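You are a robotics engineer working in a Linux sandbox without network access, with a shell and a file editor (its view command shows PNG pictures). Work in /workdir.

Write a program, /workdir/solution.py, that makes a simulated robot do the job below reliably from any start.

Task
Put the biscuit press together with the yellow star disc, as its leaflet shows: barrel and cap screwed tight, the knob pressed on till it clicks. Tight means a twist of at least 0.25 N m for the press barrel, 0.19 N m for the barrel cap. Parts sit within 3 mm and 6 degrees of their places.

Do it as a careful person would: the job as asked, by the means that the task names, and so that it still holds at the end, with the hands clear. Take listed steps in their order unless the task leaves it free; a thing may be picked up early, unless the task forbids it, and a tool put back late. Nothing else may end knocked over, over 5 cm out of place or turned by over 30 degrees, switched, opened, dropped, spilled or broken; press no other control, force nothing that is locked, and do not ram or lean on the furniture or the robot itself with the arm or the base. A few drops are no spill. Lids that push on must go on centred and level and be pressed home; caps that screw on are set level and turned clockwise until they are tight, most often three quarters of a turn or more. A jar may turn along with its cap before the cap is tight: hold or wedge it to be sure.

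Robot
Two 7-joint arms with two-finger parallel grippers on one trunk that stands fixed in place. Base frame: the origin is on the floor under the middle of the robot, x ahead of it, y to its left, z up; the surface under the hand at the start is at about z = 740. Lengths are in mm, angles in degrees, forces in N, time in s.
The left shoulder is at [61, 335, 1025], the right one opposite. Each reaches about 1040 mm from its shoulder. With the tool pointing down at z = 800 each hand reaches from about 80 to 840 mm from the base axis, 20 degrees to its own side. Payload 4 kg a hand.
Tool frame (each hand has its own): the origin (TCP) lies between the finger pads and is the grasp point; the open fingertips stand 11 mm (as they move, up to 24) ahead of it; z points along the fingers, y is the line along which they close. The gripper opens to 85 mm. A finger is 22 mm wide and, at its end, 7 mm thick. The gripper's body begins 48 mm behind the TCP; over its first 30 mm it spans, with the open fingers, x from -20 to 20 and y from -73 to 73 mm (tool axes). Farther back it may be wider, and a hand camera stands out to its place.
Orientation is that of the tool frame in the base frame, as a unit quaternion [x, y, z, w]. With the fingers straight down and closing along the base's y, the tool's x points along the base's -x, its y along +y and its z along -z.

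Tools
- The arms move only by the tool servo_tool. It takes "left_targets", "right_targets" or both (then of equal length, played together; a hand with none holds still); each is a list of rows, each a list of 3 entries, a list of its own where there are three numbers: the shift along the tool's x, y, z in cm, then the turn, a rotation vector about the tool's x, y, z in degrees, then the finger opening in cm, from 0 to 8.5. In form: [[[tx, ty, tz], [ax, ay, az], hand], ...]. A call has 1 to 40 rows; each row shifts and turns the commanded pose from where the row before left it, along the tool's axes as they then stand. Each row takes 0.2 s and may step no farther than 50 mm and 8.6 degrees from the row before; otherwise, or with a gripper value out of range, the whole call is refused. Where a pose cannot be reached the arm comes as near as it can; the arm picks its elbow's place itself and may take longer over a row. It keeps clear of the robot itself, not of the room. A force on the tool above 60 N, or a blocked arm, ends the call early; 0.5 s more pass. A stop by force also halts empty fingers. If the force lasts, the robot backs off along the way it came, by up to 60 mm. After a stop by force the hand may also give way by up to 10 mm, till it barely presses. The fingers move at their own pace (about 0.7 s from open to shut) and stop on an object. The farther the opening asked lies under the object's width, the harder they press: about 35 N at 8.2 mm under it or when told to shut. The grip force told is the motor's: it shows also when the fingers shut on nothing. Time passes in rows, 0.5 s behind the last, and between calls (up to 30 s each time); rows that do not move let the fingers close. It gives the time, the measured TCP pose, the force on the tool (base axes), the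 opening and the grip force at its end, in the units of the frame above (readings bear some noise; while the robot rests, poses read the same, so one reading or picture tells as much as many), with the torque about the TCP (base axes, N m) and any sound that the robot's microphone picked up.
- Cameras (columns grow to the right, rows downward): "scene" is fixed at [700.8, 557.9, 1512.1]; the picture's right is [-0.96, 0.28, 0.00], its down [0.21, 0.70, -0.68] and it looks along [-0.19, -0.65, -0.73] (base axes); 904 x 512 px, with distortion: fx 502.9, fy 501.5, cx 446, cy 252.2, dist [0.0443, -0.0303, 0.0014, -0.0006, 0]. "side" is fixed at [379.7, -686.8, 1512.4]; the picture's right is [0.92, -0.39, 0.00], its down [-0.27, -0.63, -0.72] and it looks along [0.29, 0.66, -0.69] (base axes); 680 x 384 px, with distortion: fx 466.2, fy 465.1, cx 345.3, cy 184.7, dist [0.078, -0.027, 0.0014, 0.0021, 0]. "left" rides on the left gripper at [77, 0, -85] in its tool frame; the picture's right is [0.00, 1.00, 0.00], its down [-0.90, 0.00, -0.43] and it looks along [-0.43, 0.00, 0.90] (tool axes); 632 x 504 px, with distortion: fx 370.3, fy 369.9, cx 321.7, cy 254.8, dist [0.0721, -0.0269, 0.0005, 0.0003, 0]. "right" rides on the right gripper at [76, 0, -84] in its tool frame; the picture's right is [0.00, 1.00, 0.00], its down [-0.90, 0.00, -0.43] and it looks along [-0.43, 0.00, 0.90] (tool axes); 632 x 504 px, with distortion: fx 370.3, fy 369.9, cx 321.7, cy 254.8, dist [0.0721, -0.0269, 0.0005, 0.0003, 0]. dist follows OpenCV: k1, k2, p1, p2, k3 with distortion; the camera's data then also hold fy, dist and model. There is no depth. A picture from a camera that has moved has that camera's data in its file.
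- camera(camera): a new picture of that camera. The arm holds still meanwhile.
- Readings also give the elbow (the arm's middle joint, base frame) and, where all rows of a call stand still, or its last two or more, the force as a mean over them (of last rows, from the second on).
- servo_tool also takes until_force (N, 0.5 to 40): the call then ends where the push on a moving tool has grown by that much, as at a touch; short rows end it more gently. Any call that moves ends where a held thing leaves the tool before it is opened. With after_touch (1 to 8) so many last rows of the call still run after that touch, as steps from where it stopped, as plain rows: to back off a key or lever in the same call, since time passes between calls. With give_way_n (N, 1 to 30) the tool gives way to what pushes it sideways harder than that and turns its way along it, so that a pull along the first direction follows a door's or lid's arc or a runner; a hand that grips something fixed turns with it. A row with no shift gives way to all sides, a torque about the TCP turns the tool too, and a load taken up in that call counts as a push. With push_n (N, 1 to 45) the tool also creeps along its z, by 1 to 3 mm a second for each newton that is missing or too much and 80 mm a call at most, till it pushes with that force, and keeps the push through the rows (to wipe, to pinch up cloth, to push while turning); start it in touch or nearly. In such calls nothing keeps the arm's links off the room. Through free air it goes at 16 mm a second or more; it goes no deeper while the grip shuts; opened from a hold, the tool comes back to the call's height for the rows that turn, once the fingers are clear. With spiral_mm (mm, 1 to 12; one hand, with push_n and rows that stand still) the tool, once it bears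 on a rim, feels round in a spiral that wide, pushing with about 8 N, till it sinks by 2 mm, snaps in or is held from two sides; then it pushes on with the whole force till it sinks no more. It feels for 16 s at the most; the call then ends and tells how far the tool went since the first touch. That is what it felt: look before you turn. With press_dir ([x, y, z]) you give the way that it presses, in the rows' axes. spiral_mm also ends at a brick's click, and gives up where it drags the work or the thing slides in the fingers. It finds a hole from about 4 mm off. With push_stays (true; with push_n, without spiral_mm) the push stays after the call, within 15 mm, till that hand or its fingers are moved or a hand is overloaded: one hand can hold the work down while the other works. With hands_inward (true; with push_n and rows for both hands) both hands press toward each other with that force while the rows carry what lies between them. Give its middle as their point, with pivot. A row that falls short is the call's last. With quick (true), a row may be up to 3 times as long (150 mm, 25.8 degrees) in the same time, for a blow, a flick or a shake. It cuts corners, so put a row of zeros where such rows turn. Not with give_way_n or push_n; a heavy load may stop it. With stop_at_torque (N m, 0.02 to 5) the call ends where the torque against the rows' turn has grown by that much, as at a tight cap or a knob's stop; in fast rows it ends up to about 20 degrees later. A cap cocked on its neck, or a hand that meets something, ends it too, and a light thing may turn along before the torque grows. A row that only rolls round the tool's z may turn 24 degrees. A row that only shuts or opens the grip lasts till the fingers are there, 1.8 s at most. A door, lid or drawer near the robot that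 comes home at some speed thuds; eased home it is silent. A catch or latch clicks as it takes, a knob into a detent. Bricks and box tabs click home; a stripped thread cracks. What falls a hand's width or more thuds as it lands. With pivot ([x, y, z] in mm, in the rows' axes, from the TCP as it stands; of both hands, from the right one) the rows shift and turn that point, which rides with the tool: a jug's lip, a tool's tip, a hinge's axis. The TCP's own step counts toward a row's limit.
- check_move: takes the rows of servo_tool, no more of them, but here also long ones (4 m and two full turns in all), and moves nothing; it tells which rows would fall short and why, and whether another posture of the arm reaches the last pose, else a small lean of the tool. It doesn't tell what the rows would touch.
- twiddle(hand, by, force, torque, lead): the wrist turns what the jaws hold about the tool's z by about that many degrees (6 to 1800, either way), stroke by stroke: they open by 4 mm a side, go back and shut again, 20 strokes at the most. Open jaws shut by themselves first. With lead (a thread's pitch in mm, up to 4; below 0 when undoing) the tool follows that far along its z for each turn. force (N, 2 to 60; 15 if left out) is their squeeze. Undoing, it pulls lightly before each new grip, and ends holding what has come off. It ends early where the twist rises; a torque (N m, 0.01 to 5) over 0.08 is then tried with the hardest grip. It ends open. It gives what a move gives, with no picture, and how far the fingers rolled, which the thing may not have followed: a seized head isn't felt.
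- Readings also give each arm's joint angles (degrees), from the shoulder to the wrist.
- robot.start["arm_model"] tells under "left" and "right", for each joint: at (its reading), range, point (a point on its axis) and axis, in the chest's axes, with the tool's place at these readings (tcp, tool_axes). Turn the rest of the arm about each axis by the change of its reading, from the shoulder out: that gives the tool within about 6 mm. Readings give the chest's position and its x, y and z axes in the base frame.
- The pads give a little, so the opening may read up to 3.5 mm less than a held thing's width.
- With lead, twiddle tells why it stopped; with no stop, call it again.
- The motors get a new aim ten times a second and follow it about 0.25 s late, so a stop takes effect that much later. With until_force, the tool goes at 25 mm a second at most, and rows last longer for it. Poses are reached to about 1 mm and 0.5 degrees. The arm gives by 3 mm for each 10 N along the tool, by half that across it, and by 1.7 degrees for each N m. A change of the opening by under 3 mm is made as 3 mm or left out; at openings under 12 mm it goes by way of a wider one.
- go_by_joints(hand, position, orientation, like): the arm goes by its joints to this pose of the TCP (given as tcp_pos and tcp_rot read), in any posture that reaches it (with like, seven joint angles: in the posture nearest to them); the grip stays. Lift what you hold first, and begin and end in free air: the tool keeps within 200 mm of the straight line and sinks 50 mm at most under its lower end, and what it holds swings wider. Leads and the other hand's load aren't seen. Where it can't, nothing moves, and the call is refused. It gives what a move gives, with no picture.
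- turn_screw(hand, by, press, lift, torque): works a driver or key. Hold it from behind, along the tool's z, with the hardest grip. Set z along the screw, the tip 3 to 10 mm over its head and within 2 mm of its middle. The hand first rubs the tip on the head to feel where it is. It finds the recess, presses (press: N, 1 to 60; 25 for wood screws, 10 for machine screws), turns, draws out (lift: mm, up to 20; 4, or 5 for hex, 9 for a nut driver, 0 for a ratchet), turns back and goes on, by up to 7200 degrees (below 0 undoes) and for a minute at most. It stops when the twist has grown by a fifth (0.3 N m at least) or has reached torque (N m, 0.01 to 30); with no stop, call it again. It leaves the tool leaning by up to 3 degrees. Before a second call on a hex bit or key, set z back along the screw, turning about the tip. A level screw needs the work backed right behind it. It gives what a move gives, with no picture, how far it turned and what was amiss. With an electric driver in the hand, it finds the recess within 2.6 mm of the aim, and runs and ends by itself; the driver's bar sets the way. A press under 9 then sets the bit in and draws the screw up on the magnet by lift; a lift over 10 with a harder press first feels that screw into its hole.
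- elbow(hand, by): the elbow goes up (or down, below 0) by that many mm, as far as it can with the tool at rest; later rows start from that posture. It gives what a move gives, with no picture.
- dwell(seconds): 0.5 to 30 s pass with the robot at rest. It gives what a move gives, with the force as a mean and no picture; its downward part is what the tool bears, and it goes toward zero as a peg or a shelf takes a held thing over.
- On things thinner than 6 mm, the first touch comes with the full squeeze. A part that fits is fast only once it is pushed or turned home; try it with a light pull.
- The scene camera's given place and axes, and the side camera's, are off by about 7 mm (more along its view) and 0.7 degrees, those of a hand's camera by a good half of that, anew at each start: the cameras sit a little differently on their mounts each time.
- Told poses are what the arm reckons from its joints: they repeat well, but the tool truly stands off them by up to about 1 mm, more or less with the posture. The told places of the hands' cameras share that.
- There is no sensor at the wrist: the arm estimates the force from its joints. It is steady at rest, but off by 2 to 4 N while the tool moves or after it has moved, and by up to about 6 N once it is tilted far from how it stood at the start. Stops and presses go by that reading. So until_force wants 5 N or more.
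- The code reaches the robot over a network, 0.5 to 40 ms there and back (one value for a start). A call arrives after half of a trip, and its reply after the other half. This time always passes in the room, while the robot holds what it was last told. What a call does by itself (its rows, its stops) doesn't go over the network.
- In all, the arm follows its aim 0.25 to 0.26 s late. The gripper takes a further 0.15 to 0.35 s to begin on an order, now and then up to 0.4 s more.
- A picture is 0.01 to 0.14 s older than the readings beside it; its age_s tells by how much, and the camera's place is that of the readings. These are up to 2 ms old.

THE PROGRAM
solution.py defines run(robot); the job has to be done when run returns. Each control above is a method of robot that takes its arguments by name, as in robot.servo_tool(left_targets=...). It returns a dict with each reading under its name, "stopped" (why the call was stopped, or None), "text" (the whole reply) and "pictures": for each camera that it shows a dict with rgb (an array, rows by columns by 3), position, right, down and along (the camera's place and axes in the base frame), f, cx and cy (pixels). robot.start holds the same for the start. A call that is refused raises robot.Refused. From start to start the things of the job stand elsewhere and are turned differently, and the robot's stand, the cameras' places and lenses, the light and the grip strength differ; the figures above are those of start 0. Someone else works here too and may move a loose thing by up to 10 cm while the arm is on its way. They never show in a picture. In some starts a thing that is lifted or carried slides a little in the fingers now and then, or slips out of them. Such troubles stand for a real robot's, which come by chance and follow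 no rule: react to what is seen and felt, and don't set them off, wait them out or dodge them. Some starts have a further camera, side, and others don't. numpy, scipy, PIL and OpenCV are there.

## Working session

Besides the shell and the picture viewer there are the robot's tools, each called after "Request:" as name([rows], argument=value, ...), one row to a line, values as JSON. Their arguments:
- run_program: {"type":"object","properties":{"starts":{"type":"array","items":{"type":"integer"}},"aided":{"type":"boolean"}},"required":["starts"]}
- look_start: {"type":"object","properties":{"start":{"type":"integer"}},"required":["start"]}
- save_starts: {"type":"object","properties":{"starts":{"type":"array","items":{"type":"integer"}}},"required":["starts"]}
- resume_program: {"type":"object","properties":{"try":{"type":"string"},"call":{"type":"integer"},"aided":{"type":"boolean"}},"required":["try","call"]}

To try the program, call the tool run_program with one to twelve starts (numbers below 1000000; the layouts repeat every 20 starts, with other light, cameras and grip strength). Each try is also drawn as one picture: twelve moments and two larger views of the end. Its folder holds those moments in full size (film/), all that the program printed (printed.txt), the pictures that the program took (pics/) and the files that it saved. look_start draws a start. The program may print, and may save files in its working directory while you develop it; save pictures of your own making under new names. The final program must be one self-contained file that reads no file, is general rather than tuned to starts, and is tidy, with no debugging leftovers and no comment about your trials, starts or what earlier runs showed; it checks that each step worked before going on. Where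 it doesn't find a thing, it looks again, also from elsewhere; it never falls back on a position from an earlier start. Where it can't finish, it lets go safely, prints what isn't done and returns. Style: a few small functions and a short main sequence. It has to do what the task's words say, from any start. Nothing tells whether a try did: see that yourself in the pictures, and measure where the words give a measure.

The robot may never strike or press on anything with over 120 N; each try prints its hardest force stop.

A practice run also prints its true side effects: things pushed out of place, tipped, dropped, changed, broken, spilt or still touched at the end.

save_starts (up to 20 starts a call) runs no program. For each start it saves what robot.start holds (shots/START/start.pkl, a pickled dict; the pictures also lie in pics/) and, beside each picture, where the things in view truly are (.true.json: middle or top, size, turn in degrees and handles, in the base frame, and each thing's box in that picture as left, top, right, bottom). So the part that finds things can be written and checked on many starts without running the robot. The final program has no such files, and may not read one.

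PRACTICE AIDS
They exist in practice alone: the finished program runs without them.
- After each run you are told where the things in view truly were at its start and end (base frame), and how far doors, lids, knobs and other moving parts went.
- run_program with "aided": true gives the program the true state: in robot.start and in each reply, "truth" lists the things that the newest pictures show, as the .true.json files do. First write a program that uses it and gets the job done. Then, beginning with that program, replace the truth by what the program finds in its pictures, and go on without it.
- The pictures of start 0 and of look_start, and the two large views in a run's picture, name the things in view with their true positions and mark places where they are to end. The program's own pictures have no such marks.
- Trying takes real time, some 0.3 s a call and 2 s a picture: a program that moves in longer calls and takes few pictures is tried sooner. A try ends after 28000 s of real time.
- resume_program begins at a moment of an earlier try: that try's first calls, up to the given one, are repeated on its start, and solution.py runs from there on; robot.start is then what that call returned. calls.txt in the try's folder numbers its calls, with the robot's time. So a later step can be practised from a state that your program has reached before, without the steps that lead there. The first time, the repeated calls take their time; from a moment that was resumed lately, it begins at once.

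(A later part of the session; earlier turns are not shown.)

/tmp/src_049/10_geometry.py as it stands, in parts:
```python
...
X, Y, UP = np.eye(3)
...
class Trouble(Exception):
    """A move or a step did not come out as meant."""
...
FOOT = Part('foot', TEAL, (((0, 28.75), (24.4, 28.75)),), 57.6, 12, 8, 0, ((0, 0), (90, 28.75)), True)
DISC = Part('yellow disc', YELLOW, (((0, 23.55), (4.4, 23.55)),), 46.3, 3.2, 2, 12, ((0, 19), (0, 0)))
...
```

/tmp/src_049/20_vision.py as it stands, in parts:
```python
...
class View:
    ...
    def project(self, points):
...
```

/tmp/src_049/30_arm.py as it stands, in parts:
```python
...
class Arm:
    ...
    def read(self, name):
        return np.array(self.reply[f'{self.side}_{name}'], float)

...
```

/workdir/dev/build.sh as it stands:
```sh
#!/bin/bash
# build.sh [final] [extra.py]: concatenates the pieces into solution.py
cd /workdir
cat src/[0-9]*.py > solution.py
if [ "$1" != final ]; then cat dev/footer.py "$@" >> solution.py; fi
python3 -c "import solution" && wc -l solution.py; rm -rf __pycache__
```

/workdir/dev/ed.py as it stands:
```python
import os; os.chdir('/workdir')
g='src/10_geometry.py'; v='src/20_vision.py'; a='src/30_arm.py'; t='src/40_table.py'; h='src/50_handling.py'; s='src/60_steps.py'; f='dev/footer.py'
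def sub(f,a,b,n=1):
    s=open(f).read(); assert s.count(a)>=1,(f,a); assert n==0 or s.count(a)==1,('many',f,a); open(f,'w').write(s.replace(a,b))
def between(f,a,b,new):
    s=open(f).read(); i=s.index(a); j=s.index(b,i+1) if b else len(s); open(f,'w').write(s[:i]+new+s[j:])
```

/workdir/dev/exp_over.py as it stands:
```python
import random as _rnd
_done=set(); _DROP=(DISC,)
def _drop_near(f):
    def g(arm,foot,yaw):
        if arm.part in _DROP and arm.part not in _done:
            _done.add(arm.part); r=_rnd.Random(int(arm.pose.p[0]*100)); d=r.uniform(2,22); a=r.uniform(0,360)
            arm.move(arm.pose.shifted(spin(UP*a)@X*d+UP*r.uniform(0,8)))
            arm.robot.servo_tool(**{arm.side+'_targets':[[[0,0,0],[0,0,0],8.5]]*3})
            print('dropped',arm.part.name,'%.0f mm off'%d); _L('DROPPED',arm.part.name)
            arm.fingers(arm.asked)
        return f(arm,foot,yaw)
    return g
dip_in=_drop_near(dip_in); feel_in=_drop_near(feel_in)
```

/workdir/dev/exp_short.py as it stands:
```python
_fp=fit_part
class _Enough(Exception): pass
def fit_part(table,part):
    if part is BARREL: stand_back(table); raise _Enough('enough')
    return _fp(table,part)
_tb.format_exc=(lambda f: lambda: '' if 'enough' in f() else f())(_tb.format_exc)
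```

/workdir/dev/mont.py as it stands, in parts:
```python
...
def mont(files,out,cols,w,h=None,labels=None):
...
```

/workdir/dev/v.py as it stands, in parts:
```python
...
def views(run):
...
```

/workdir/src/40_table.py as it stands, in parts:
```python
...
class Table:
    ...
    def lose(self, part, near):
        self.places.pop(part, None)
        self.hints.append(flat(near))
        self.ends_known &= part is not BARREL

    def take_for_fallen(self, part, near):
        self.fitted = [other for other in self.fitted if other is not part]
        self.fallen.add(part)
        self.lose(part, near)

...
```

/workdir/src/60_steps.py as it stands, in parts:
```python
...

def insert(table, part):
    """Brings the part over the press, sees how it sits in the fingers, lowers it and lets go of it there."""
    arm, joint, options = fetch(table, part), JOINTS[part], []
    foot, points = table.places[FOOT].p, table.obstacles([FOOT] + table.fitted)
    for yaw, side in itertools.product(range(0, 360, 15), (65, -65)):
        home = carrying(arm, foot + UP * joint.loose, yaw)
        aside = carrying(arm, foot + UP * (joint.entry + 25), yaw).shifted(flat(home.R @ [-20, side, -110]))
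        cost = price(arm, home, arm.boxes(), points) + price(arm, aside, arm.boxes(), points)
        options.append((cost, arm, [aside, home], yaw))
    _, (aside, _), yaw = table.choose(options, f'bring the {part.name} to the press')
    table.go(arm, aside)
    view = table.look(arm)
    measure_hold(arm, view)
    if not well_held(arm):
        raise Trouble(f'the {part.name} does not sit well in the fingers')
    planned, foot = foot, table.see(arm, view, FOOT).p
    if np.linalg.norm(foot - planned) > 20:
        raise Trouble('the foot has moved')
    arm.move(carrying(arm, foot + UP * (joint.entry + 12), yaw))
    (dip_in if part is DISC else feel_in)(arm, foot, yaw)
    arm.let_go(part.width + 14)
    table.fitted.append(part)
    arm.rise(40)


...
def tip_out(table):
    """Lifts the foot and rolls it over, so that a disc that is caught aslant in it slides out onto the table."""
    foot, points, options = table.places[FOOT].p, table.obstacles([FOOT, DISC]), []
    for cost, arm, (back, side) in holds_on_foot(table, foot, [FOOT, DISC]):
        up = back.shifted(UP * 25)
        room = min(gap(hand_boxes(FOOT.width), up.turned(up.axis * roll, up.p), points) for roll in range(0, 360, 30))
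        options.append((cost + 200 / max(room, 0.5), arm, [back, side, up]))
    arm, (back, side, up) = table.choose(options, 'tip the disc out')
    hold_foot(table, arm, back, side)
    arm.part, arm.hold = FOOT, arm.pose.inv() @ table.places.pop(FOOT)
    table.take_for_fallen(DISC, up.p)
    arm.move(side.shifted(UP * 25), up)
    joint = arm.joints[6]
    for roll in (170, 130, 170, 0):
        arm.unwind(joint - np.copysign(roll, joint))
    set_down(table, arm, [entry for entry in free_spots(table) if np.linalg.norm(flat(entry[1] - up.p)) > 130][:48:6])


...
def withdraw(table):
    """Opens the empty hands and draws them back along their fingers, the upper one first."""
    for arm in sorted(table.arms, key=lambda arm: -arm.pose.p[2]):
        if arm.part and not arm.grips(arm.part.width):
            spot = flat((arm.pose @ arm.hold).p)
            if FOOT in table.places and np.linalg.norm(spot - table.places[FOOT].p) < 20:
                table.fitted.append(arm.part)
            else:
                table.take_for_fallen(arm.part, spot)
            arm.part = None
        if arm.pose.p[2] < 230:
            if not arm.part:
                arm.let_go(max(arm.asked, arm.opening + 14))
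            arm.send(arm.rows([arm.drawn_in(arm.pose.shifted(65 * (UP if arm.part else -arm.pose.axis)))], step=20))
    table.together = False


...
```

Request:
run_program(starts=[170,171,172,173,174,175,176,177,178,179], aided=true)

```text
start 170: the program ran to its end; ended at 410 s after 264 calls; force stops 0; side effects: none; picture: runs/058_start170/film.png
truly, at the start (base frame, mm): biscuit press foot middle [622.0, -110.0, 752.0], turned -165.0 degrees; yellow star disc middle [657.0, -386.0, 761.0], turned 101.0 degrees; press plunger middle [754.0, -38.0, 813.0], turned -16.0 degrees; press barrel middle [583.0, -243.0, 763.0], turned -18.0 degrees; barrel cap middle [611.0, 68.0, 750.0], turned -96.0 degrees; plunger knob middle [699.0, -167.0, 754.0], turned -148.0 degrees; pink flower disc middle [580.0, -401.0, 761.0], turned 101.0 degrees; pressing block middle [580.0, 235.0, 752.0], turned 90.0 degrees; disc rest middle [657.0, -386.0, 749.0], turned -169.0 degrees; pressing block middle [670.0, 235.0, 752.0], turned 90.0 degrees; green clover disc middle [733.0, -371.0, 761.0], turned 101.0 degrees; strainer plate middle [590.0, 340.0, 748.0], turned 90.0 degrees
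truly, at the end (base frame, mm): biscuit press foot middle [518.0, -76.0, 752.0], turned 92.0 degrees; yellow star disc middle [519.0, -77.0, 754.0], turned -43.0 degrees; press plunger middle [754.0, -38.0, 813.0], turned -16.0 degrees; press barrel middle [583.0, -243.0, 763.0], turned -18.0 degrees; barrel cap middle [611.0, 68.0, 750.0], turned -96.0 degrees; plunger knob middle [699.0, -167.0, 754.0], turned -148.0 degrees; pink flower disc middle [580.0, -401.0, 761.0], turned 101.0 degrees; strainer plate middle [590.0, 340.0, 748.0], turned 90.0 degrees; disc rest middle [657.0, -386.0, 749.0], turned -169.0 degrees; pressing block middle [580.0, 235.0, 752.0], turned 90.0 degrees; green clover disc middle [733.0, -371.0, 761.0], turned 101.0 degrees; pressing plate middle [710.0, 340.0, 753.0], turned 90.0 degrees; pressing block middle [670.0, 235.0, 752.0], turned 90.0 degrees
dropped yellow disc 17 mm off
Trouble: the yellow disc slipped out of the fingers.
Trouble: the yellow disc is not in the press.
Trouble: the yellow disc is nowhere to be seen.
Trouble: the yellow disc was caught 3 mm over its place.

t=410 calls=264 views=54 cpu=44

start 171: the program ran to its end; ended at 297 s after 194 calls; force stops 0; side effects: none; picture: runs/058_start171/film.png
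truly, at the start (base frame, mm): biscuit press foot middle [642.0, -32.0, 752.0], turned -14.0 degrees; yellow star disc middle [522.0, -308.0, 761.0], turned 66.0 degrees; press plunger middle [723.0, 11.0, 813.0], turned 103.0 degrees; press barrel middle [440.0, -138.0, 763.0], turned -31.0 degrees; barrel cap middle [644.0, 69.0, 750.0], turned -82.0 degrees; plunger knob middle [700.0, -238.0, 754.0], turned 106.0 degrees; pressing block middle [530.0, 285.0, 752.0], turned 90.0 degrees; pink flower disc middle [450.0, -277.0, 761.0], turned 66.0 degrees; pressing block middle [620.0, 285.0, 752.0], turned 90.0 degrees; disc rest middle [522.0, -308.0, 749.0], turned 156.0 degrees; green clover disc middle [593.0, -339.0, 761.0], turned 66.0 degrees; strainer plate middle [540.0, 390.0, 748.0], turned 90.0 degrees; thrust collar middle [705.0, 285.0, 744.0], turned 90.0 degrees; pressing plate middle [660.0, 390.0, 753.0], turned 90.0 degrees; carton leaflet middle [886.0, 80.0, 873.0], turned 90.0 degrees
truly, at the end (base frame, mm): biscuit press foot middle [402.0, -3.0, 752.0], turned -125.0 degrees; yellow star disc middle [402.0, -2.0, 754.0], turned -131.0 degrees; press plunger middle [723.0, 11.0, 813.0], turned 103.0 degrees; press barrel middle [440.0, -138.0, 763.0], turned -31.0 degrees; barrel cap middle [644.0, 69.0, 750.0], turned -82.0 degrees; plunger knob middle [700.0, -238.0, 754.0], turned 106.0 degrees; strainer plate middle [540.0, 390.0, 748.0], turned 90.0 degrees; pink flower disc middle [450.0, -277.0, 761.0], turned 66.0 degrees; green clover disc middle [593.0, -339.0, 761.0], turned 66.0 degrees; disc rest middle [522.0, -308.0, 749.0], turned 156.0 degrees; pressing block middle [530.0, 285.0, 752.0], turned 90.0 degrees;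 pressing plate middle [660.0, 390.0, 753.0], turned 90.0 degrees; pressing block middle [620.0, 285.0, 752.0], turned 90.0 degrees; thrust collar middle [705.0, 285.0, 744.0], turned 90.0 degrees
dropped yellow disc 12 mm off
Trouble: the yellow disc slipped out of the fingers.
Trouble: the yellow disc was caught 30 mm over its place.

t=297 calls=194 views=39 cpu=38

start 172: the program ran to its end; ended at 327 s after 211 calls; force stops 0; side effects: none; picture: runs/058_start172/film.png
truly, at the start (base frame, mm): biscuit press foot middle [506.0, -210.0, 752.0], turned -87.0 degrees; yellow star disc middle [625.0, -125.0, 761.0], turned 90.0 degrees; press plunger middle [579.0, 195.0, 813.0], turned -123.0 degrees; press barrel middle [700.0, 246.0, 763.0], turned 168.0 degrees; barrel cap middle [702.0, 72.0, 750.0], turned 155.0 degrees; plunger knob middle [558.0, 94.0, 754.0], turned -96.0 degrees; pink flower disc middle [547.0, -125.0, 761.0], turned 90.0 degrees; disc rest middle [625.0, -125.0, 749.0], turned -180.0 degrees; green clover disc middle [703.0, -125.0, 761.0], turned 90.0 degrees; biscuit press leaflet middle [873.0, -193.0, 873.0], turned -86.0 degrees; carton leaflet middle [886.0, 280.0, 873.0], turned 90.0 degrees; pressing block middle [530.0, 485.0, 752.0], turned 90.0 degrees
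truly, at the end (base frame, mm): biscuit press foot middle [401.0, 31.0, 752.0], turned -62.0 degrees; yellow star disc middle [401.0, 32.0, 754.0], turned -108.0 degrees; press plunger middle [579.0, 195.0, 813.0], turned -123.0 degrees; press barrel middle [700.0, 246.0, 763.0], turned 168.0 degrees; barrel cap middle [702.0, 72.0, 750.0], turned 155.0 degrees; plunger knob middle [558.0, 94.0, 754.0], turned -96.0 degrees; pressing block middle [530.0, 485.0, 752.0], turned 90.0 degrees; strainer plate middle [540.0, 590.0, 748.0], turned 90.0 degrees; pressing block middle [620.0, 485.0, 752.0], turned 90.0 degrees; pressing plate middle [660.0, 590.0, 753.0], turned 90.0 degrees; thrust collar middle [705.0, 485.0, 744.0], turned 90.0 degrees
Trouble: the yellow disc slipped out of the fingers.
Trouble: the yellow disc does not lie as it did.
dropped yellow disc 11 mm off
Trouble: the yellow disc slipped out of the fingers.
Trouble: the foot slipped out of the fingers.
Trouble: the yellow disc is no longer where it was.
Trouble: the yellow disc does not lie as it did.

t=327 calls=211 views=39 cpu=52

start 173: the program ran to its end; ended at 234 s after 143 calls; force stops 0; side effects: none; picture: runs/058_start173/film.png
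truly, at the start (base frame, mm): biscuit press foot middle [547.0, -154.0, 752.0], turned -142.0 degrees; yellow star disc middle [531.0, -261.0, 761.0], turned 102.0 degrees; press plunger middle [628.0, 115.0, 813.0], turned -107.0 degrees; press barrel middle [625.0, 218.0, 763.0], turned -23.0 degrees; barrel cap middle [377.0, -114.0, 750.0], turned -88.0 degrees; plunger knob middle [692.0, -45.0, 754.0], turned -115.0 degrees; pink flower disc middle [455.0, -277.0, 761.0], turned 102.0 degrees; disc rest middle [531.0, -261.0, 749.0], turned -168.0 degrees; green clover disc middle [607.0, -245.0, 761.0], turned 102.0 degrees; pressing block middle [530.0, 385.0, 752.0], turned 90.0 degrees; pressing block middle [620.0, 385.0, 752.0], turned 90.0 degrees; carton leaflet middle [886.0, 180.0, 873.0], turned 90.0 degrees; biscuit press leaflet middle [874.0, -263.0, 873.0], turned -91.0 degrees; thrust collar middle [705.0, 385.0, 744.0], turned 90.0 degrees
truly, at the end (base frame, mm): biscuit press foot middle [476.0, 4.0, 752.0], turned -130.0 degrees; yellow star disc middle [473.0, 4.0, 760.0], turned 116.0 degrees; press plunger middle [628.0, 115.0, 813.0], turned -107.0 degrees; press barrel middle [625.0, 218.0, 763.0], turned -23.0 degrees; barrel cap middle [377.0, -114.0, 750.0], turned -88.0 degrees; plunger knob middle [692.0, -45.0, 754.0], turned -115.0 degrees; strainer plate middle [540.0, 490.0, 748.0], turned 90.0 degrees; pressing block middle [530.0, 385.0, 752.0], turned 90.0 degrees; pink flower disc middle [455.0, -277.0, 761.0], turned 102.0 degrees; pressing block middle [620.0, 385.0, 752.0], turned 90.0 degrees; pressing plate middle [660.0, 490.0, 753.0], turned 90.0 degrees; disc rest middle [531.0, -261.0, 749.0], turned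 -168.0 degrees; green clover disc middle [607.0, -245.0, 761.0], turned 102.0 degrees; thrust collar middle [705.0, 385.0, 744.0], turned 90.0 degrees
dropped yellow disc 21 mm off
Trouble: the yellow disc slipped out of the fingers.
Trouble: the yellow disc is nowhere to be seen.

t=234 calls=143 views=34 cpu=41

start 174: the program ran to its end; ended at 337 s after 212 calls; force stops 0; side effects: none; picture: runs/058_start174/film.png
truly, at the start (base frame, mm): biscuit press foot middle [672.0, 91.0, 752.0], turned -158.0 degrees; yellow star disc middle [620.0, -234.0, 761.0], turned 96.0 degrees; press plunger middle [572.0, 49.0, 813.0], turned 110.0 degrees; press barrel middle [353.0, 21.0, 763.0], turned -169.0 degrees; barrel cap middle [685.0, -123.0, 750.0], turned -62.0 degrees; plunger knob middle [468.0, 126.0, 754.0], turned 40.0 degrees; pressing block middle [530.0, 385.0, 752.0], turned 90.0 degrees; pressing block middle [620.0, 385.0, 752.0], turned 90.0 degrees; pink flower disc middle [543.0, -242.0, 761.0], turned 96.0 degrees; disc rest middle [620.0, -234.0, 749.0], turned -174.0 degrees; strainer plate middle [540.0, 490.0, 748.0], turned 90.0 degrees; green clover disc middle [698.0, -226.0, 761.0], turned 96.0 degrees; pressing plate middle [660.0, 490.0, 753.0], turned 90.0 degrees; carton leaflet middle [886.0, 180.0, 873.0], turned 90.0 degrees
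truly, at the end (base frame, mm): biscuit press foot middle [474.0, -17.0, 752.0], turned -165.0 degrees; yellow star disc middle [475.0, -17.0, 754.0], turned 162.0 degrees; press plunger middle [572.0, 49.0, 813.0], turned 110.0 degrees; press barrel middle [353.0, 21.0, 763.0], turned -169.0 degrees; barrel cap middle [685.0, -123.0, 750.0], turned -62.0 degrees; plunger knob middle [468.0, 126.0, 754.0], turned 40.0 degrees; strainer plate middle [540.0, 490.0, 748.0], turned 90.0 degrees; pressing block middle [530.0, 385.0, 752.0], turned 90.0 degrees; pressing block middle [620.0, 385.0, 752.0], turned 90.0 degrees; pink flower disc middle [543.0, -242.0, 761.0], turned 96.0 degrees; disc rest middle [620.0, -234.0, 749.0], turned -174.0 degrees
truly, parts that move: brown carton back top flap turns from 90 (shut) to 0 (open) degrees: 0 at the start, 0 to 0 on the way, 0 at the end
dropped yellow disc 19 mm off
Trouble: the yellow disc slipped out of the fingers.
Trouble: the yellow disc was caught 5 mm over its place.

t=337 calls=212 views=42 cpu=42

start 175: the program ran to its end; ended at 452 s after 286 calls; force stops 0; side effects: none; picture: runs/058_start175/film.png
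truly, at the start (base frame, mm): biscuit press foot middle [635.0, 23.0, 752.0], turned 68.0 degrees; yellow star disc middle [614.0, -368.0, 761.0], turned 66.0 degrees; press plunger middle [764.0, -122.0, 813.0], turned -178.0 degrees; press barrel middle [620.0, -151.0, 763.0], turned -37.0 degrees; barrel cap middle [507.0, -159.0, 750.0], turned 81.0 degrees; plunger knob middle [523.0, 51.0, 754.0], turned 121.0 degrees; pressing block middle [580.0, 285.0, 752.0], turned 90.0 degrees; pressing block middle [670.0, 285.0, 752.0], turned 90.0 degrees; pink flower disc middle [543.0, -336.0, 761.0], turned 66.0 degrees; strainer plate middle [590.0, 390.0, 748.0], turned 90.0 degrees; thrust collar middle [755.0, 285.0, 744.0], turned 90.0 degrees; pressing plate middle [710.0, 390.0, 753.0], turned 90.0 degrees; disc rest middle [614.0, -368.0, 749.0], turned 156.0 degrees
truly, at the end (base frame, mm): biscuit press foot middle [395.0, 1.0, 752.0], turned 88.0 degrees; yellow star disc middle [396.0, 1.0, 754.0], turned -42.0 degrees; press plunger middle [764.0, -122.0, 813.0], turned -178.0 degrees; press barrel middle [620.0, -151.0, 763.0], turned -37.0 degrees; barrel cap middle [507.0, -159.0, 750.0], turned 81.0 degrees; plunger knob middle [523.0, 51.0, 754.0], turned 121.0 degrees; pink flower disc middle [543.0, -336.0, 761.0], turned 66.0 degrees; disc rest middle [614.0, -368.0, 749.0], turned 156.0 degrees; pressing block middle [580.0, 285.0, 752.0], turned 90.0 degrees; green clover disc middle [686.0, -399.0, 761.0], turned 66.0 degrees; pressing plate middle [710.0, 390.0, 753.0], turned 90.0 degrees; pressing block middle [670.0, 285.0, 752.0], turned 90.0 degrees
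dropped yellow disc 5 mm off
Trouble: the yellow disc slipped out of the fingers.
Trouble: the yellow disc was caught 6 mm over its place.
Trouble: the yellow disc is nowhere to be seen.
Trouble: the yellow disc was caught 12 mm over its place.

t=452 calls=286 views=54 cpu=41

start 176: the program ran to its end; ended at 228 s after 114 calls; force stops 0; side effects: none; picture: runs/058_start176/film.png
truly, at the start (base frame, mm): biscuit press foot middle [736.0, 152.0, 752.0], turned -119.0 degrees; yellow star disc middle [619.0, -260.0, 761.0], turned 87.0 degrees; press plunger middle [629.0, -71.0, 813.0], turned 162.0 degrees; press barrel middle [741.0, -82.0, 763.0], turned -8.0 degrees; barrel cap middle [612.0, 106.0, 750.0], turned 41.0 degrees; plunger knob middle [814.0, -162.0, 754.0], turned -20.0 degrees; pressing block middle [630.0, 385.0, 752.0], turned 90.0 degrees; strainer plate middle [640.0, 490.0, 748.0], turned 90.0 degrees; pressing block middle [720.0, 385.0, 752.0], turned 90.0 degrees; pressing plate middle [760.0, 490.0, 753.0], turned 90.0 degrees; thrust collar middle [805.0, 385.0, 744.0], turned 90.0 degrees
truly, at the end (base frame, mm): biscuit press foot middle [458.0, 2.0, 752.0], turned -25.0 degrees; yellow star disc middle [456.0, 8.0, 763.0], turned -164.0 degrees; press plunger middle [629.0, -71.0, 813.0], turned 162.0 degrees; press barrel middle [741.0, -82.0, 763.0], turned -8.0 degrees; barrel cap middle [612.0, 106.0, 750.0], turned 41.0 degrees; plunger knob middle [814.0, -162.0, 754.0], turned -20.0 degrees; strainer plate middle [640.0, 490.0, 748.0], turned 90.0 degrees; pressing block middle [630.0, 385.0, 752.0], turned 90.0 degrees; pink flower disc middle [541.0, -255.0, 761.0], turned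 86.0 degrees; disc rest middle [619.0, -260.0, 749.0], turned 176.0 degrees; pressing block middle [720.0, 385.0, 752.0], turned 90.0 degrees; pressing plate middle [760.0, 490.0, 753.0], turned 90.0 degrees; green clover disc middle [697.0, -265.0, 761.0], turned 86.0 degrees
Trouble: the foot does not lie as it did.
dropped yellow disc 20 mm off
Trouble: the yellow disc slipped out of the fingers.

t=228 calls=114 views=26 cpu=43

start 177: the program ran to its end; ended at 394 s after 242 calls; force stops 0; side effects: none; picture: runs/058_start177/film.png
truly, at the start (base frame, mm): biscuit press foot middle [715.0, -80.0, 752.0], turned -99.0 degrees; yellow star disc middle [551.0, -278.0, 761.0], turned 59.0 degrees; press plunger middle [620.0, -69.0, 813.0], turned 171.0 degrees; press barrel middle [496.0, -96.0, 763.0], turned -19.0 degrees; barrel cap middle [544.0, 38.0, 750.0], turned -70.0 degrees; plunger knob middle [542.0, 117.0, 754.0], turned -43.0 degrees; pink flower disc middle [485.0, -237.0, 761.0], turned 59.0 degrees; disc rest middle [551.0, -278.0, 749.0], turned 149.0 degrees; green clover disc middle [618.0, -318.0, 761.0], turned 59.0 degrees; biscuit press leaflet middle [894.0, -260.0, 873.0], turned -90.0 degrees; pressing block middle [530.0, 385.0, 752.0], turned 90.0 degrees
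truly, at the end (base frame, mm): biscuit press foot middle [400.0, 16.0, 752.0], turned 152.0 degrees; yellow star disc middle [400.0, 17.0, 754.0], turned 47.0 degrees; press plunger middle [620.0, -69.0, 813.0], turned 171.0 degrees; press barrel middle [401.0, -100.0, 764.0], turned 95.0 degrees; barrel cap middle [546.0, 38.0, 750.0], turned -69.0 degrees; plunger knob middle [542.0, 117.0, 754.0], turned -43.0 degrees; strainer plate middle [540.0, 490.0, 748.0], turned 90.0 degrees; pressing block middle [530.0, 385.0, 752.0], turned 90.0 degrees; pressing block middle [620.0, 385.0, 752.0], turned 90.0 degrees; pressing plate middle [660.0, 490.0, 753.0], turned 90.0 degrees; green clover disc middle [618.0, -318.0, 761.0], turned 59.0 degrees; disc rest middle [551.0, -278.0, 749.0], turned 149.0 degrees; pink flower disc middle [485.0, -237.0, 761.0], turned 59.0 degrees; thrust collar middle [705.0, 385.0, 744.0], turned 90.0 degrees
Trouble: the barrel is no longer where it was.
dropped yellow disc 15 mm off
Trouble: the yellow disc slipped out of the fingers.
Trouble: the yellow disc was caught 6 mm over its place.

t=394 calls=242 views=49 cpu=48

start 178: the program ran to its end; ended at 215 s after 126 calls; force stops 0; side effects: none; picture: runs/058_start178/film.png
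truly, at the start (base frame, mm): biscuit press foot middle [638.0, -70.0, 752.0], turned -174.0 degrees; yellow star disc middle [589.0, -243.0, 761.0], turned 83.0 degrees; press plunger middle [460.0, 161.0, 813.0], turned 159.0 degrees; press barrel middle [525.0, -57.0, 763.0], turned -86.0 degrees; barrel cap middle [711.0, 222.0, 750.0], turned -59.0 degrees; plunger knob middle [514.0, 66.0, 754.0], turned -58.0 degrees; pink flower disc middle [511.0, -234.0, 761.0], turned 83.0 degrees; disc rest middle [589.0, -243.0, 749.0], turned 173.0 degrees; green clover disc middle [666.0, -253.0, 761.0], turned 83.0 degrees; pressing block middle [530.0, 385.0, 752.0], turned 90.0 degrees; biscuit press leaflet middle [892.0, -260.0, 873.0], turned -90.0 degrees; pressing block middle [620.0, 385.0, 752.0], turned 90.0 degrees
truly, at the end (base frame, mm): biscuit press foot middle [398.0, 3.0, 752.0], turned -162.0 degrees; yellow star disc middle [394.0, 0.0, 761.0], turned 171.0 degrees; press plunger middle [460.0, 161.0, 813.0], turned 159.0 degrees; press barrel middle [525.0, -57.0, 763.0], turned -86.0 degrees; barrel cap middle [711.0, 222.0, 750.0], turned -59.0 degrees; plunger knob middle [514.0, 66.0, 754.0], turned -58.0 degrees; strainer plate middle [540.0, 490.0, 748.0], turned 90.0 degrees; pressing block middle [530.0, 385.0, 752.0], turned 90.0 degrees; pressing block middle [620.0, 385.0, 752.0], turned 90.0 degrees; pressing plate middle [660.0, 490.0, 753.0], turned 90.0 degrees; pink flower disc middle [511.0, -234.0, 761.0], turned 83.0 degrees; thrust collar middle [705.0, 385.0, 744.0], turned 90.0 degrees; disc rest middle [589.0, -243.0, 749.0], turned 173.0 degrees; green clover disc middle [666.0, -253.0, 761.0], turned 83.0 degrees
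Trouble: the foot slipped out of the fingers.
Trouble: the foot does not lie as it did.
dropped yellow disc 19 mm off
Trouble: the yellow disc slipped out of the fingers.

t=215 calls=126 views=27 cpu=34

start 179: the program ran to its end; ended at 314 s after 193 calls; force stops 0; side effects: none; picture: runs/058_start179/film.png
truly, at the start (base frame, mm): biscuit press foot middle [582.0, -16.0, 752.0], turned -180.0 degrees; yellow star disc middle [581.0, -219.0, 761.0], turned 122.0 degrees; press plunger middle [552.0, -100.0, 813.0], turned -84.0 degrees; press barrel middle [638.0, 259.0, 763.0], turned 161.0 degrees; barrel cap middle [434.0, -52.0, 750.0], turned 84.0 degrees; plunger knob middle [589.0, 84.0, 754.0], turned -12.0 degrees; pink flower disc middle [515.0, -261.0, 761.0], turned 122.0 degrees; disc rest middle [581.0, -219.0, 749.0], turned -148.0 degrees; green clover disc middle [647.0, -178.0, 761.0], turned 122.0 degrees; pressing block middle [530.0, 435.0, 752.0], turned 90.0 degrees; pressing block middle [620.0, 435.0, 752.0], turned 90.0 degrees
truly, at the end (base frame, mm): biscuit press foot middle [434.0, 81.0, 752.0], turned -150.0 degrees; yellow star disc middle [434.0, 81.0, 754.0], turned -128.0 degrees; press plunger middle [552.0, -100.0, 813.0], turned -84.0 degrees; press barrel middle [638.0, 259.0, 763.0], turned 161.0 degrees; barrel cap middle [434.0, -52.0, 750.0], turned 84.0 degrees; plunger knob middle [589.0, 84.0, 754.0], turned -12.0 degrees; pressing block middle [530.0, 435.0, 752.0], turned 90.0 degrees; strainer plate middle [540.0, 540.0, 748.0], turned 90.0 degrees; pressing block middle [620.0, 435.0, 752.0], turned 90.0 degrees; pressing plate middle [660.0, 540.0, 753.0], turned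 90.0 degrees; pink flower disc middle [515.0, -261.0, 761.0], turned 122.0 degrees; thrust collar middle [705.0, 435.0, 744.0], turned 90.0 degrees; disc rest middle [581.0, -219.0, 749.0], turned -148.0 degrees
dropped yellow disc 17 mm off
Trouble: the yellow disc slipped out of the fingers.
Trouble: the yellow disc was caught 11 mm over its place.

t=314 calls=193 views=38 cpu=35
```

```bash
cd /workdir; for r in 173 176 178 170; do echo $r; n=$(grep -n '= feel_top' runs/058_start$r/log.txt | head -1 | cut -d: -f1); sed -n "$((n-7)),${n}p" runs/058_start$r/log.txt | sed -e 's/  */ /g' -e 's/ J \[[^]]*\] ez [0-9]*//' -e 's/stopped in row \([0-9]*\) (\(left\|right\) hand).*/STOP \1/' | cut -c1-170; done; cd dev; export OMP_NUM_THREADS=1; python3 - <<'E'
from v import *
ims=[];lab=[]
for k in range(170,180):
    run='058_start%d'%k
    V=views(run)
    ns=[n for n,v in enumerate(V) if 'yellow disc' in v.e['fitted'] and FOOT in v.places]
    for n in dict.fromkeys(ns[:1]+ns[-1:]):
        v=V[n]; c=v.project(v.places[FOOT].p+UP*18).astype(int)
        im=cv2.getRectSubPix(v.raw,(170,170),(float(c[0]),float(c[1])))
        t=[t['tilt'] for t in v.e['truth'] if t['name'] in('yellow star disc',)]
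        ims.append(cv2.resize(im,(260,260),interpolation=cv2.INTER_CUBIC)[...,::-1].copy()); lab.append('%d/%d %s'%(k,n,t))
mont.mont(ims,'/workdir/dev/m1.png',6,260,260,lab)
E
```

```text
173
 216.0 c133 = see foot [479.3 4.2 0. ] score 0.70 share 1.00 err [-0.7 0.2 0.2] true [480.0, 4.0, 752.0] tilt 0 yaw -133.0
 217.7 c134 . L servo 2 [479.4 4. 74. ] yaw 120 lean 0.3 w 0.0 F [-0.6, 0.7, 0.8] 
 218.4 c135 . L servo 1 [479.4 4. 74.1] yaw 120 lean 0.3 w 0.0 F [-0.7, 0.7, 0.9] 
 219.1 c136 . L servo 1 [479.4 4. 74.1] yaw 120 lean 0.3 w 0.0 F [-0.6, 0.7, 0.8] 
 224.5 c137 . L servo 28 {'until_force': 6} [479.9 4.4 42. ] yaw 120 lean 0.3 w 0.0 F [1.0, -0.8, 2.6] STOP 25
 226.1 c138 . L servo 7 {'until_force': 6} [480.6 4.4 40.5] yaw 120 lean 0.3 w 0.0 F [1.4, -0.8, 2.5] STOP 5
 227.4 c139 . L servo 4 [480.2 4.4 88.6] yaw 120 lean 0.3 w 0.0 F [0.6, -0.7, 0.7] 
 227.4 c139 = feel_top 0.1
176
 208.8 c104 = see foot [460.2 -4.3 0. ] score 0.72 share 1.00 err [-0.8 0.7 0.2] true [461.0, -5.0, 752.0] tilt 0 yaw -24.0
 210.4 c105 . R servo 2 [460.5 -3.4 74.5] yaw -165 lean 0.3 w 0.0 F [-0.3, 0.3, 0.6] 
 211.2 c106 . R servo 1 [460.5 -3.4 74.6] yaw -165 lean 0.3 w 0.0 F [-0.3, 0.4, 0.6] 
 211.8 c107 . R servo 1 [460.5 -3.4 74.6] yaw -165 lean 0.3 w 0.0 F [-0.3, 0.3, 0.6] 
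 217.0 c108 . R servo 28 {'until_force': 6} [460.7 -3.8 45.5] yaw -165 lean 0.3 w 0.0 F [0.5, 0.3, 0.0] STOP 23
 219.3 c109 . R servo 9 {'until_force': 6} [461. -3.1 39. ] yaw -165 lean 0.3 w 0.0 F [0.4, 0.9, 0.2] STOP 9
 220.6 c110 . R servo 4 [460.8 -3.4 86.6] yaw -165 lean 0.3 w 0.0 F [0.1, 1.7, -1.4] 
 220.6 c110 = feel_top -1.8
178
 196.5 c116 = see foot [401. 5.2 0. ] score 0.70 share 1.00 err [-0. 1.2 0.2] true [401.0, 4.0, 752.0] tilt 0 yaw -161.0
 198.2 c117 . R servo 2 [400.6 5.6 73.8] yaw -135 lean 0.2 w 0.0 F [-0.2, -0.7, 0.4] 
 198.9 c118 . R servo 1 [400.7 5.7 74. ] yaw -135 lean 0.2 w 0.0 F [-0.2, -0.8, 0.4] 
 199.6 c119 . R servo 1 [400.7 5.7 73.9] yaw -135 lean 0.2 w 0.0 F [-0.2, -0.7, 0.4] 
 204.8 c120 . R servo 28 {'until_force': 6} [401.3 5.1 45. ] yaw -135 lean 0.1 w 0.0 F [0.9, -0.2, 0.9] STOP 23
 206.4 c121 . R servo 8 {'until_force': 6} [400.7 5.7 41.9] yaw -135 lean 0.2 w 0.0 F [0.8, -0.7, 1.9] STOP 5
 207.7 c122 . R servo 4 [401.1 5.5 89.6] yaw -135 lean 0.2 w 0.0 F [0.7, -0.7, 1.0] 
 207.7 c122 = feel_top 1.2
170
 150.3 c86 view 20 right
 150.3 c86 = see foot [457.8 -1.6 0. ] score 0.70 share 1.00 err [0.8 1.4 0.2] true [457.0, -3.0, 752.0] tilt 0 yaw 136.0
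 152.0 c87 . R servo 2 [457.9 -1.2 74.9] yaw -165 lean 0.3 w 0.0 F [0.4, 1.6, 0.0] 
 152.8 c88 . R servo 1 [457.9 -1.2 75. ] yaw -165 lean 0.3 w 0.0 F [0.4, 1.5, 0.0] 
 153.5 c89 . R servo 1 [457.9 -1.2 75. ] yaw -165 lean 0.3 w 0.0 F [0.5, 1.5, 0.0] 
 159.5 c90 . R servo 28 {'until_force': 6} [457.9 -2.2 37.8] yaw -165 lean 0.3 w 0.0 F [1.0, 1.8, 2.6] STOP 28
 160.8 c91 . R servo 4 [458.1 -2.2 85.9] yaw -165 lean 0.3 w 0.0 F [0.6, 0.6, -0.9] 
 160.8 c91 = feel_top -2.9
```

View /workdir/dev/m1.png

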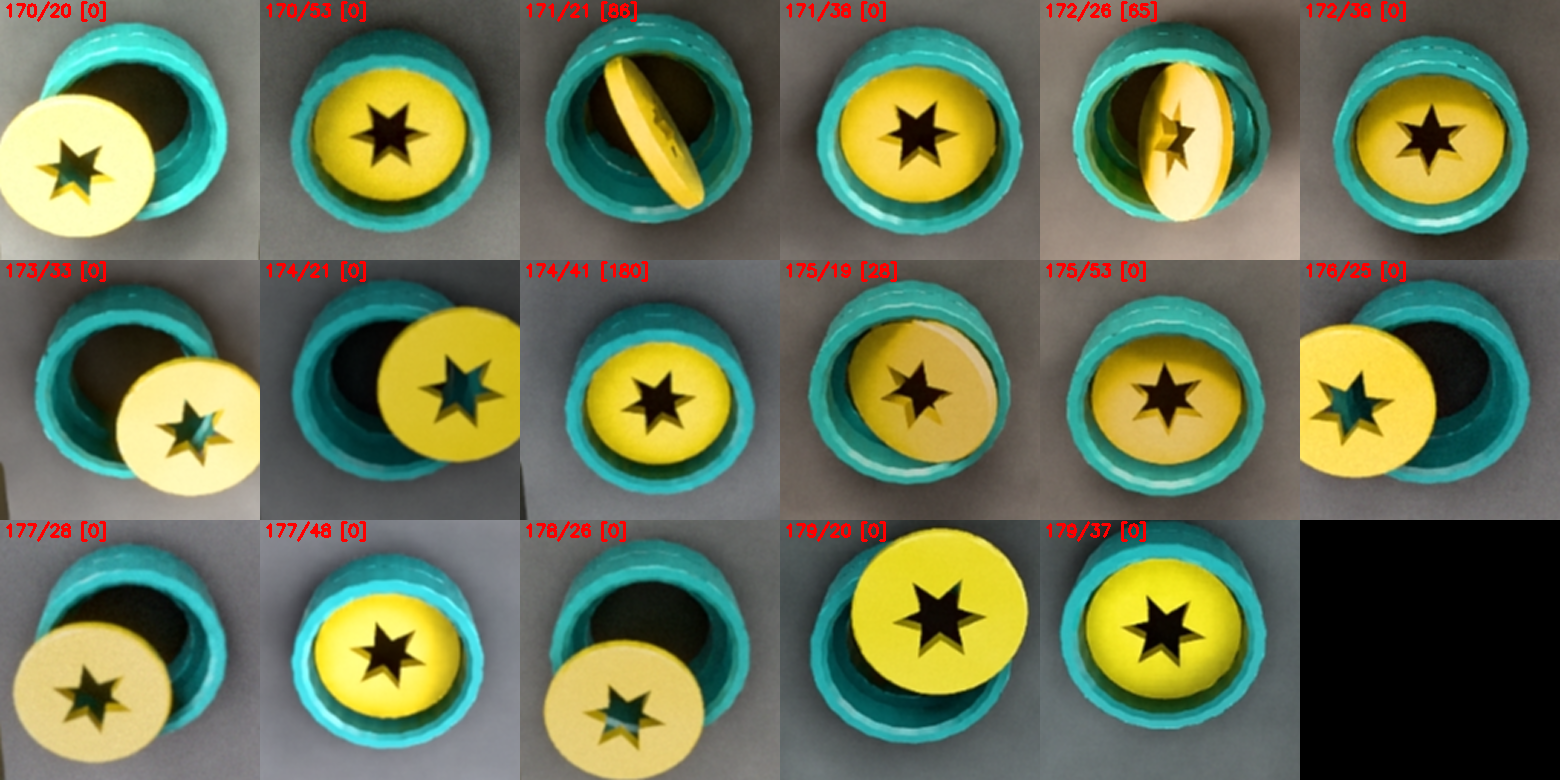

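```bash
cd /workdir; python3 - <<'E'
import re,glob,collections
vals=[]
for f in sorted(glob.glob('runs/0[2-5]*/log.txt')):
    T=open(f).read()
    for m in re.finditer(r'> insert yellow disc((?:(?!TROUBLE|> insert|REFUSED).)*?)= feel_top (\S+)',T,re.S): vals.append((float(m[2]),f[5:17]))
print(len(vals),[v for v in vals if abs(v[0])>1.3])
E
grep -E 'TROUBLE|= survey|LOST|= see|= feel|= measure|> (pick|set_down|insert|tip_out)|left the tool|heard' runs/058_start175/log.txt | sed -e 's/  */ /g' -e 's/knob \[.*cap \[[^]]*\] ax \[[^]]*\]//' | sed -n '/slipped/,$p' | cut -c1-200 | head -24; cd dev; python3 - <<'E'
from v import *
V=views('058_start175')
for n,v in enumerate(V):
    t=[(t['centre'],t['tilt']) for t in v.e['truth'] if t['name'] in('yellow star disc','biscuit press foot')]
    if n>=19 and len(t)==2: print(n,v.e['call'],t)
E
```

```text
115 [(7.4, '031_start117'), (5.9, '031_start118'), (7.5, '031_start119'), (8.2, '031_start121'), (10.2, '031_start122'), (9.2, '031_start125'), (6.7, '032_start117'), (5.3, '032_start118'), (10.0, '032_start119'), (11.1, '032_start121'), (8.5, '032_start122'), (9.1, '032_start123'), (10.0, '033_start117'), (9.8, '033_start119'), (6.6, '033_start121'), (9.8, '033_start123'), (9.5, '043_start131'), (13.0, '054_start163')]
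 141.4 c80 TROUBLE in insert the yellow disc slipped out of the fingers
 147.5 c86 = see foot [397.7 -2.6 0. ] score 1.00 share 1.00 err [-0.3 0.4 0.2] true [398.0, -3.0, 752.0] tilt 0 yaw 111.0
 158.2 c92 = feel_top 6.2
 158.2 c92 > tip_out 
 165.3 c96 = see foot [397. -4.7 0. ] score 0.85 share 1.00 err [-1. -1.7 0.2] true [398.0, -3.0, 752.0] tilt 0 yaw 111.0
 171.3 c99 = lose LOST yellow disc [422.4 65.3 74.6]
 181.0 c104 > set_down left
 187.6 c108 = measure_hold foot moved [ 0.1 -0.3 1.6] (underside [-0.2 -0.4 0.9]) turned [ 0.1 -3.6 0.2] scores 0.43 0.44 0.45 0.45 0.43 0.37 0.37 0.35 0.43 0.11 0.27 0.27 0.15 0.29 err [-1.8 -1.7 0.7
 197.2 c114 TROUBLE in fit_part the yellow disc was caught 6 mm over its place
 274.7 c164 TROUBLE in survey the yellow disc is nowhere to be seen
 278.2 c167 = see foot [400.4 -99.4 0. ] score 1.00 share 1.00 err [-0.6 -1.4 0.2] true [401.0, -98.0, 752.0] tilt 0 yaw 74.0
 288.2 c173 = feel_top 11.8
 288.2 c173 > tip_out 
 299.1 c179 = see foot [400.4 -97.2 0. ] score 1.00 share 1.00 err [-0.6 0.8 0.2] true [401.0, -98.0, 752.0] tilt 0 yaw 74.0
 305.2 c182 = lose LOST yellow disc [ 436.5 -161.9 74.6]
 314.8 c187 > set_down right
 321.4 c191 = measure_hold foot moved [ 0.4 0.5 -0.6] (underside [ 0.4 0.5 -0.5]) turned [-0. 0.3 -0.1] scores 0.69 0.69 0.68 0.68 0.69 0.68 0.46 0.65 0.67 0.67 0.14 0.54 0.12 0.23 err [-1. 1. -0.3] t
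 329.8 c196 TROUBLE in fit_part the yellow disc was caught 12 mm over its place
 342.4 c207 = survey ; foot [399.9 40. 0. ] ax [0. 0. 1.]; yellow disc [ 498.4 -113.5 15. ] ax [-0. 0.4 0.9] clutter 490
 342.4 c207 > pick foot
 347.6 c210 = see foot [400. 39.6 0. ] score 1.00 share 1.00 err [-0. 0.6 0.2] true [400.0, 39.0, 752.0] tilt 0 yaw 90.0
 350.6 c213 = see foot [399.7 39.5 0. ] score 0.99 share 1.00 err [-0.3 0.5 0.2] true [400.0, 39.0, 752.0] tilt 0 yaw 90.0
 354.0 c216 > set_down right
 357.2 c220 = measure_hold foot moved [0. 0.6 0.2] (underside [0. 0.6 0.2]) turned [-0. -0.2 0. ] scores 0.94 err [-0.4 0.6 -0.1] true [401.0, 0.0, 779.0] tilt 0 yaw 84.0
19 86 [([398.0, -3.0, 752.0], 0), ([399.0, -6.0, 760.0], 28)]
20 96 [([398.0, -3.0, 752.0], 0), ([399.0, -5.0, 760.0], 27)]
21 108 [([400.0, -100.0, 778.0], 4), ([398.0, -105.0, 786.0], 41)]
22 120 [([401.0, -98.0, 752.0], 0), ([400.0, -103.0, 761.0], 44)]
23 125 [([401.0, -98.0, 752.0], 0), ([400.0, -103.0, 761.0], 44)]
24 129 [([401.0, -98.0, 752.0], 0), ([400.0, -103.0, 761.0], 44)]
25 132 [([401.0, -98.0, 752.0], 0), ([400.0, -103.0, 761.0], 44)]
26 135 [([401.0, -98.0, 752.0], 0), ([400.0, -103.0, 761.0], 44)]
27 139 [([401.0, -98.0, 752.0], 0), ([400.0, -103.0, 761.0], 44)]
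28 143 [([401.0, -98.0, 752.0], 0), ([400.0, -103.0, 761.0], 44)]
29 148 [([401.0, -98.0, 752.0], 0), ([400.0, -103.0, 761.0], 44)]
30 152 [([401.0, -98.0, 752.0], 0), ([400.0, -103.0, 761.0], 44)]
31 155 [([401.0, -98.0, 752.0], 0), ([400.0, -103.0, 761.0], 44)]
32 160 [([401.0, -98.0, 752.0], 0), ([400.0, -103.0, 761.0], 44)]
33 164 [([401.0, -98.0, 752.0], 0), ([400.0, -103.0, 761.0], 44)]
34 167 [([401.0, -98.0, 752.0], 0), ([400.0, -103.0, 761.0], 44)]
35 179 [([401.0, -98.0, 752.0], 0), ([400.0, -101.0, 760.0], 31)]
36 191 [([401.0, 40.0, 780.0], 1), ([499.0, -114.0, 750.0], 20)]
37 203 [([400.0, 39.0, 752.0], 0), ([499.0, -114.0, 750.0], 20)]
38 207 [([400.0, 39.0, 752.0], 0), ([499.0, -114.0, 750.0], 20)]
39 210 [([400.0, 39.0, 752.0], 0), ([499.0, -114.0, 750.0], 20)]
40 213 [([400.0, 39.0, 752.0], 0), ([499.0, -114.0, 750.0], 20)]
41 220 [([401.0, 0.0, 779.0], 0), ([499.0, -114.0, 750.0], 20)]
42 227 [([400.0, 1.0, 752.0], 0), ([499.0, -114.0, 750.0], 20)]
43 229 [([400.0, 1.0, 752.0], 0), ([499.0, -114.0, 750.0], 20)]
44 231 [([400.0, 1.0, 752.0], 0), ([499.0, -114.0, 750.0], 20)]
45 234 [([400.0, 1.0, 752.0], 0), ([499.0, -114.0, 750.0], 20)]
46 236 [([400.0, 1.0, 752.0], 0), ([499.0, -114.0, 750.0], 20)]
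47 239 [([400.0, 1.0, 752.0], 0), ([499.0, -114.0, 750.0], 20)]
48 242 [([400.0, 1.0, 752.0], 0), ([499.0, -114.0, 750.0], 20)]
49 248 [([400.0, 1.0, 752.0], 0), ([441.0, 180.0, 773.0], 5)]
50 256 [([400.0, 1.0, 752.0], 0), ([441.0, 181.0, 742.0], 0)]
51 260 [([400.0, 1.0, 752.0], 0), ([441.0, 181.0, 742.0], 0)]
52 266 [([400.0, 1.0, 752.0], 0), ([363.0, 59.0, 793.0], 0)]
53 277 [([395.0, 1.0, 752.0], 0), ([396.0, 1.0, 754.0], 0)]
```

```bash
cd /workdir/dev; export OMP_NUM_THREADS=1; python3 - <<'E'
from ed import *
sub(s,'''        insert(table, part)
    off =''','''        insert(table, part)
    elif part is DISC and part in table.fallen:
        tip_out(table)
        raise Trouble('the disc had fallen onto the foot')
    off =''')
sub(s,'''                table.fitted.append(arm.part)
            else:
                table.take_for_fallen(arm.part, spot)
''','''                table.fitted.append(arm.part)
            else:
                table.lose(arm.part, spot)
            table.fallen.add(arm.part)
''')
sub(s,'''    """Lifts the foot and rolls it over, so that a disc that is caught aslant in it slides out onto the table."""''','''    """Lifts the foot and rolls it over, so that a disc that lies badly in it slides out onto the table."""''')
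E
cd ..; dev/build.sh dev/exp_over.py dev/exp_short.py
```

```text
1571 solution.py
```

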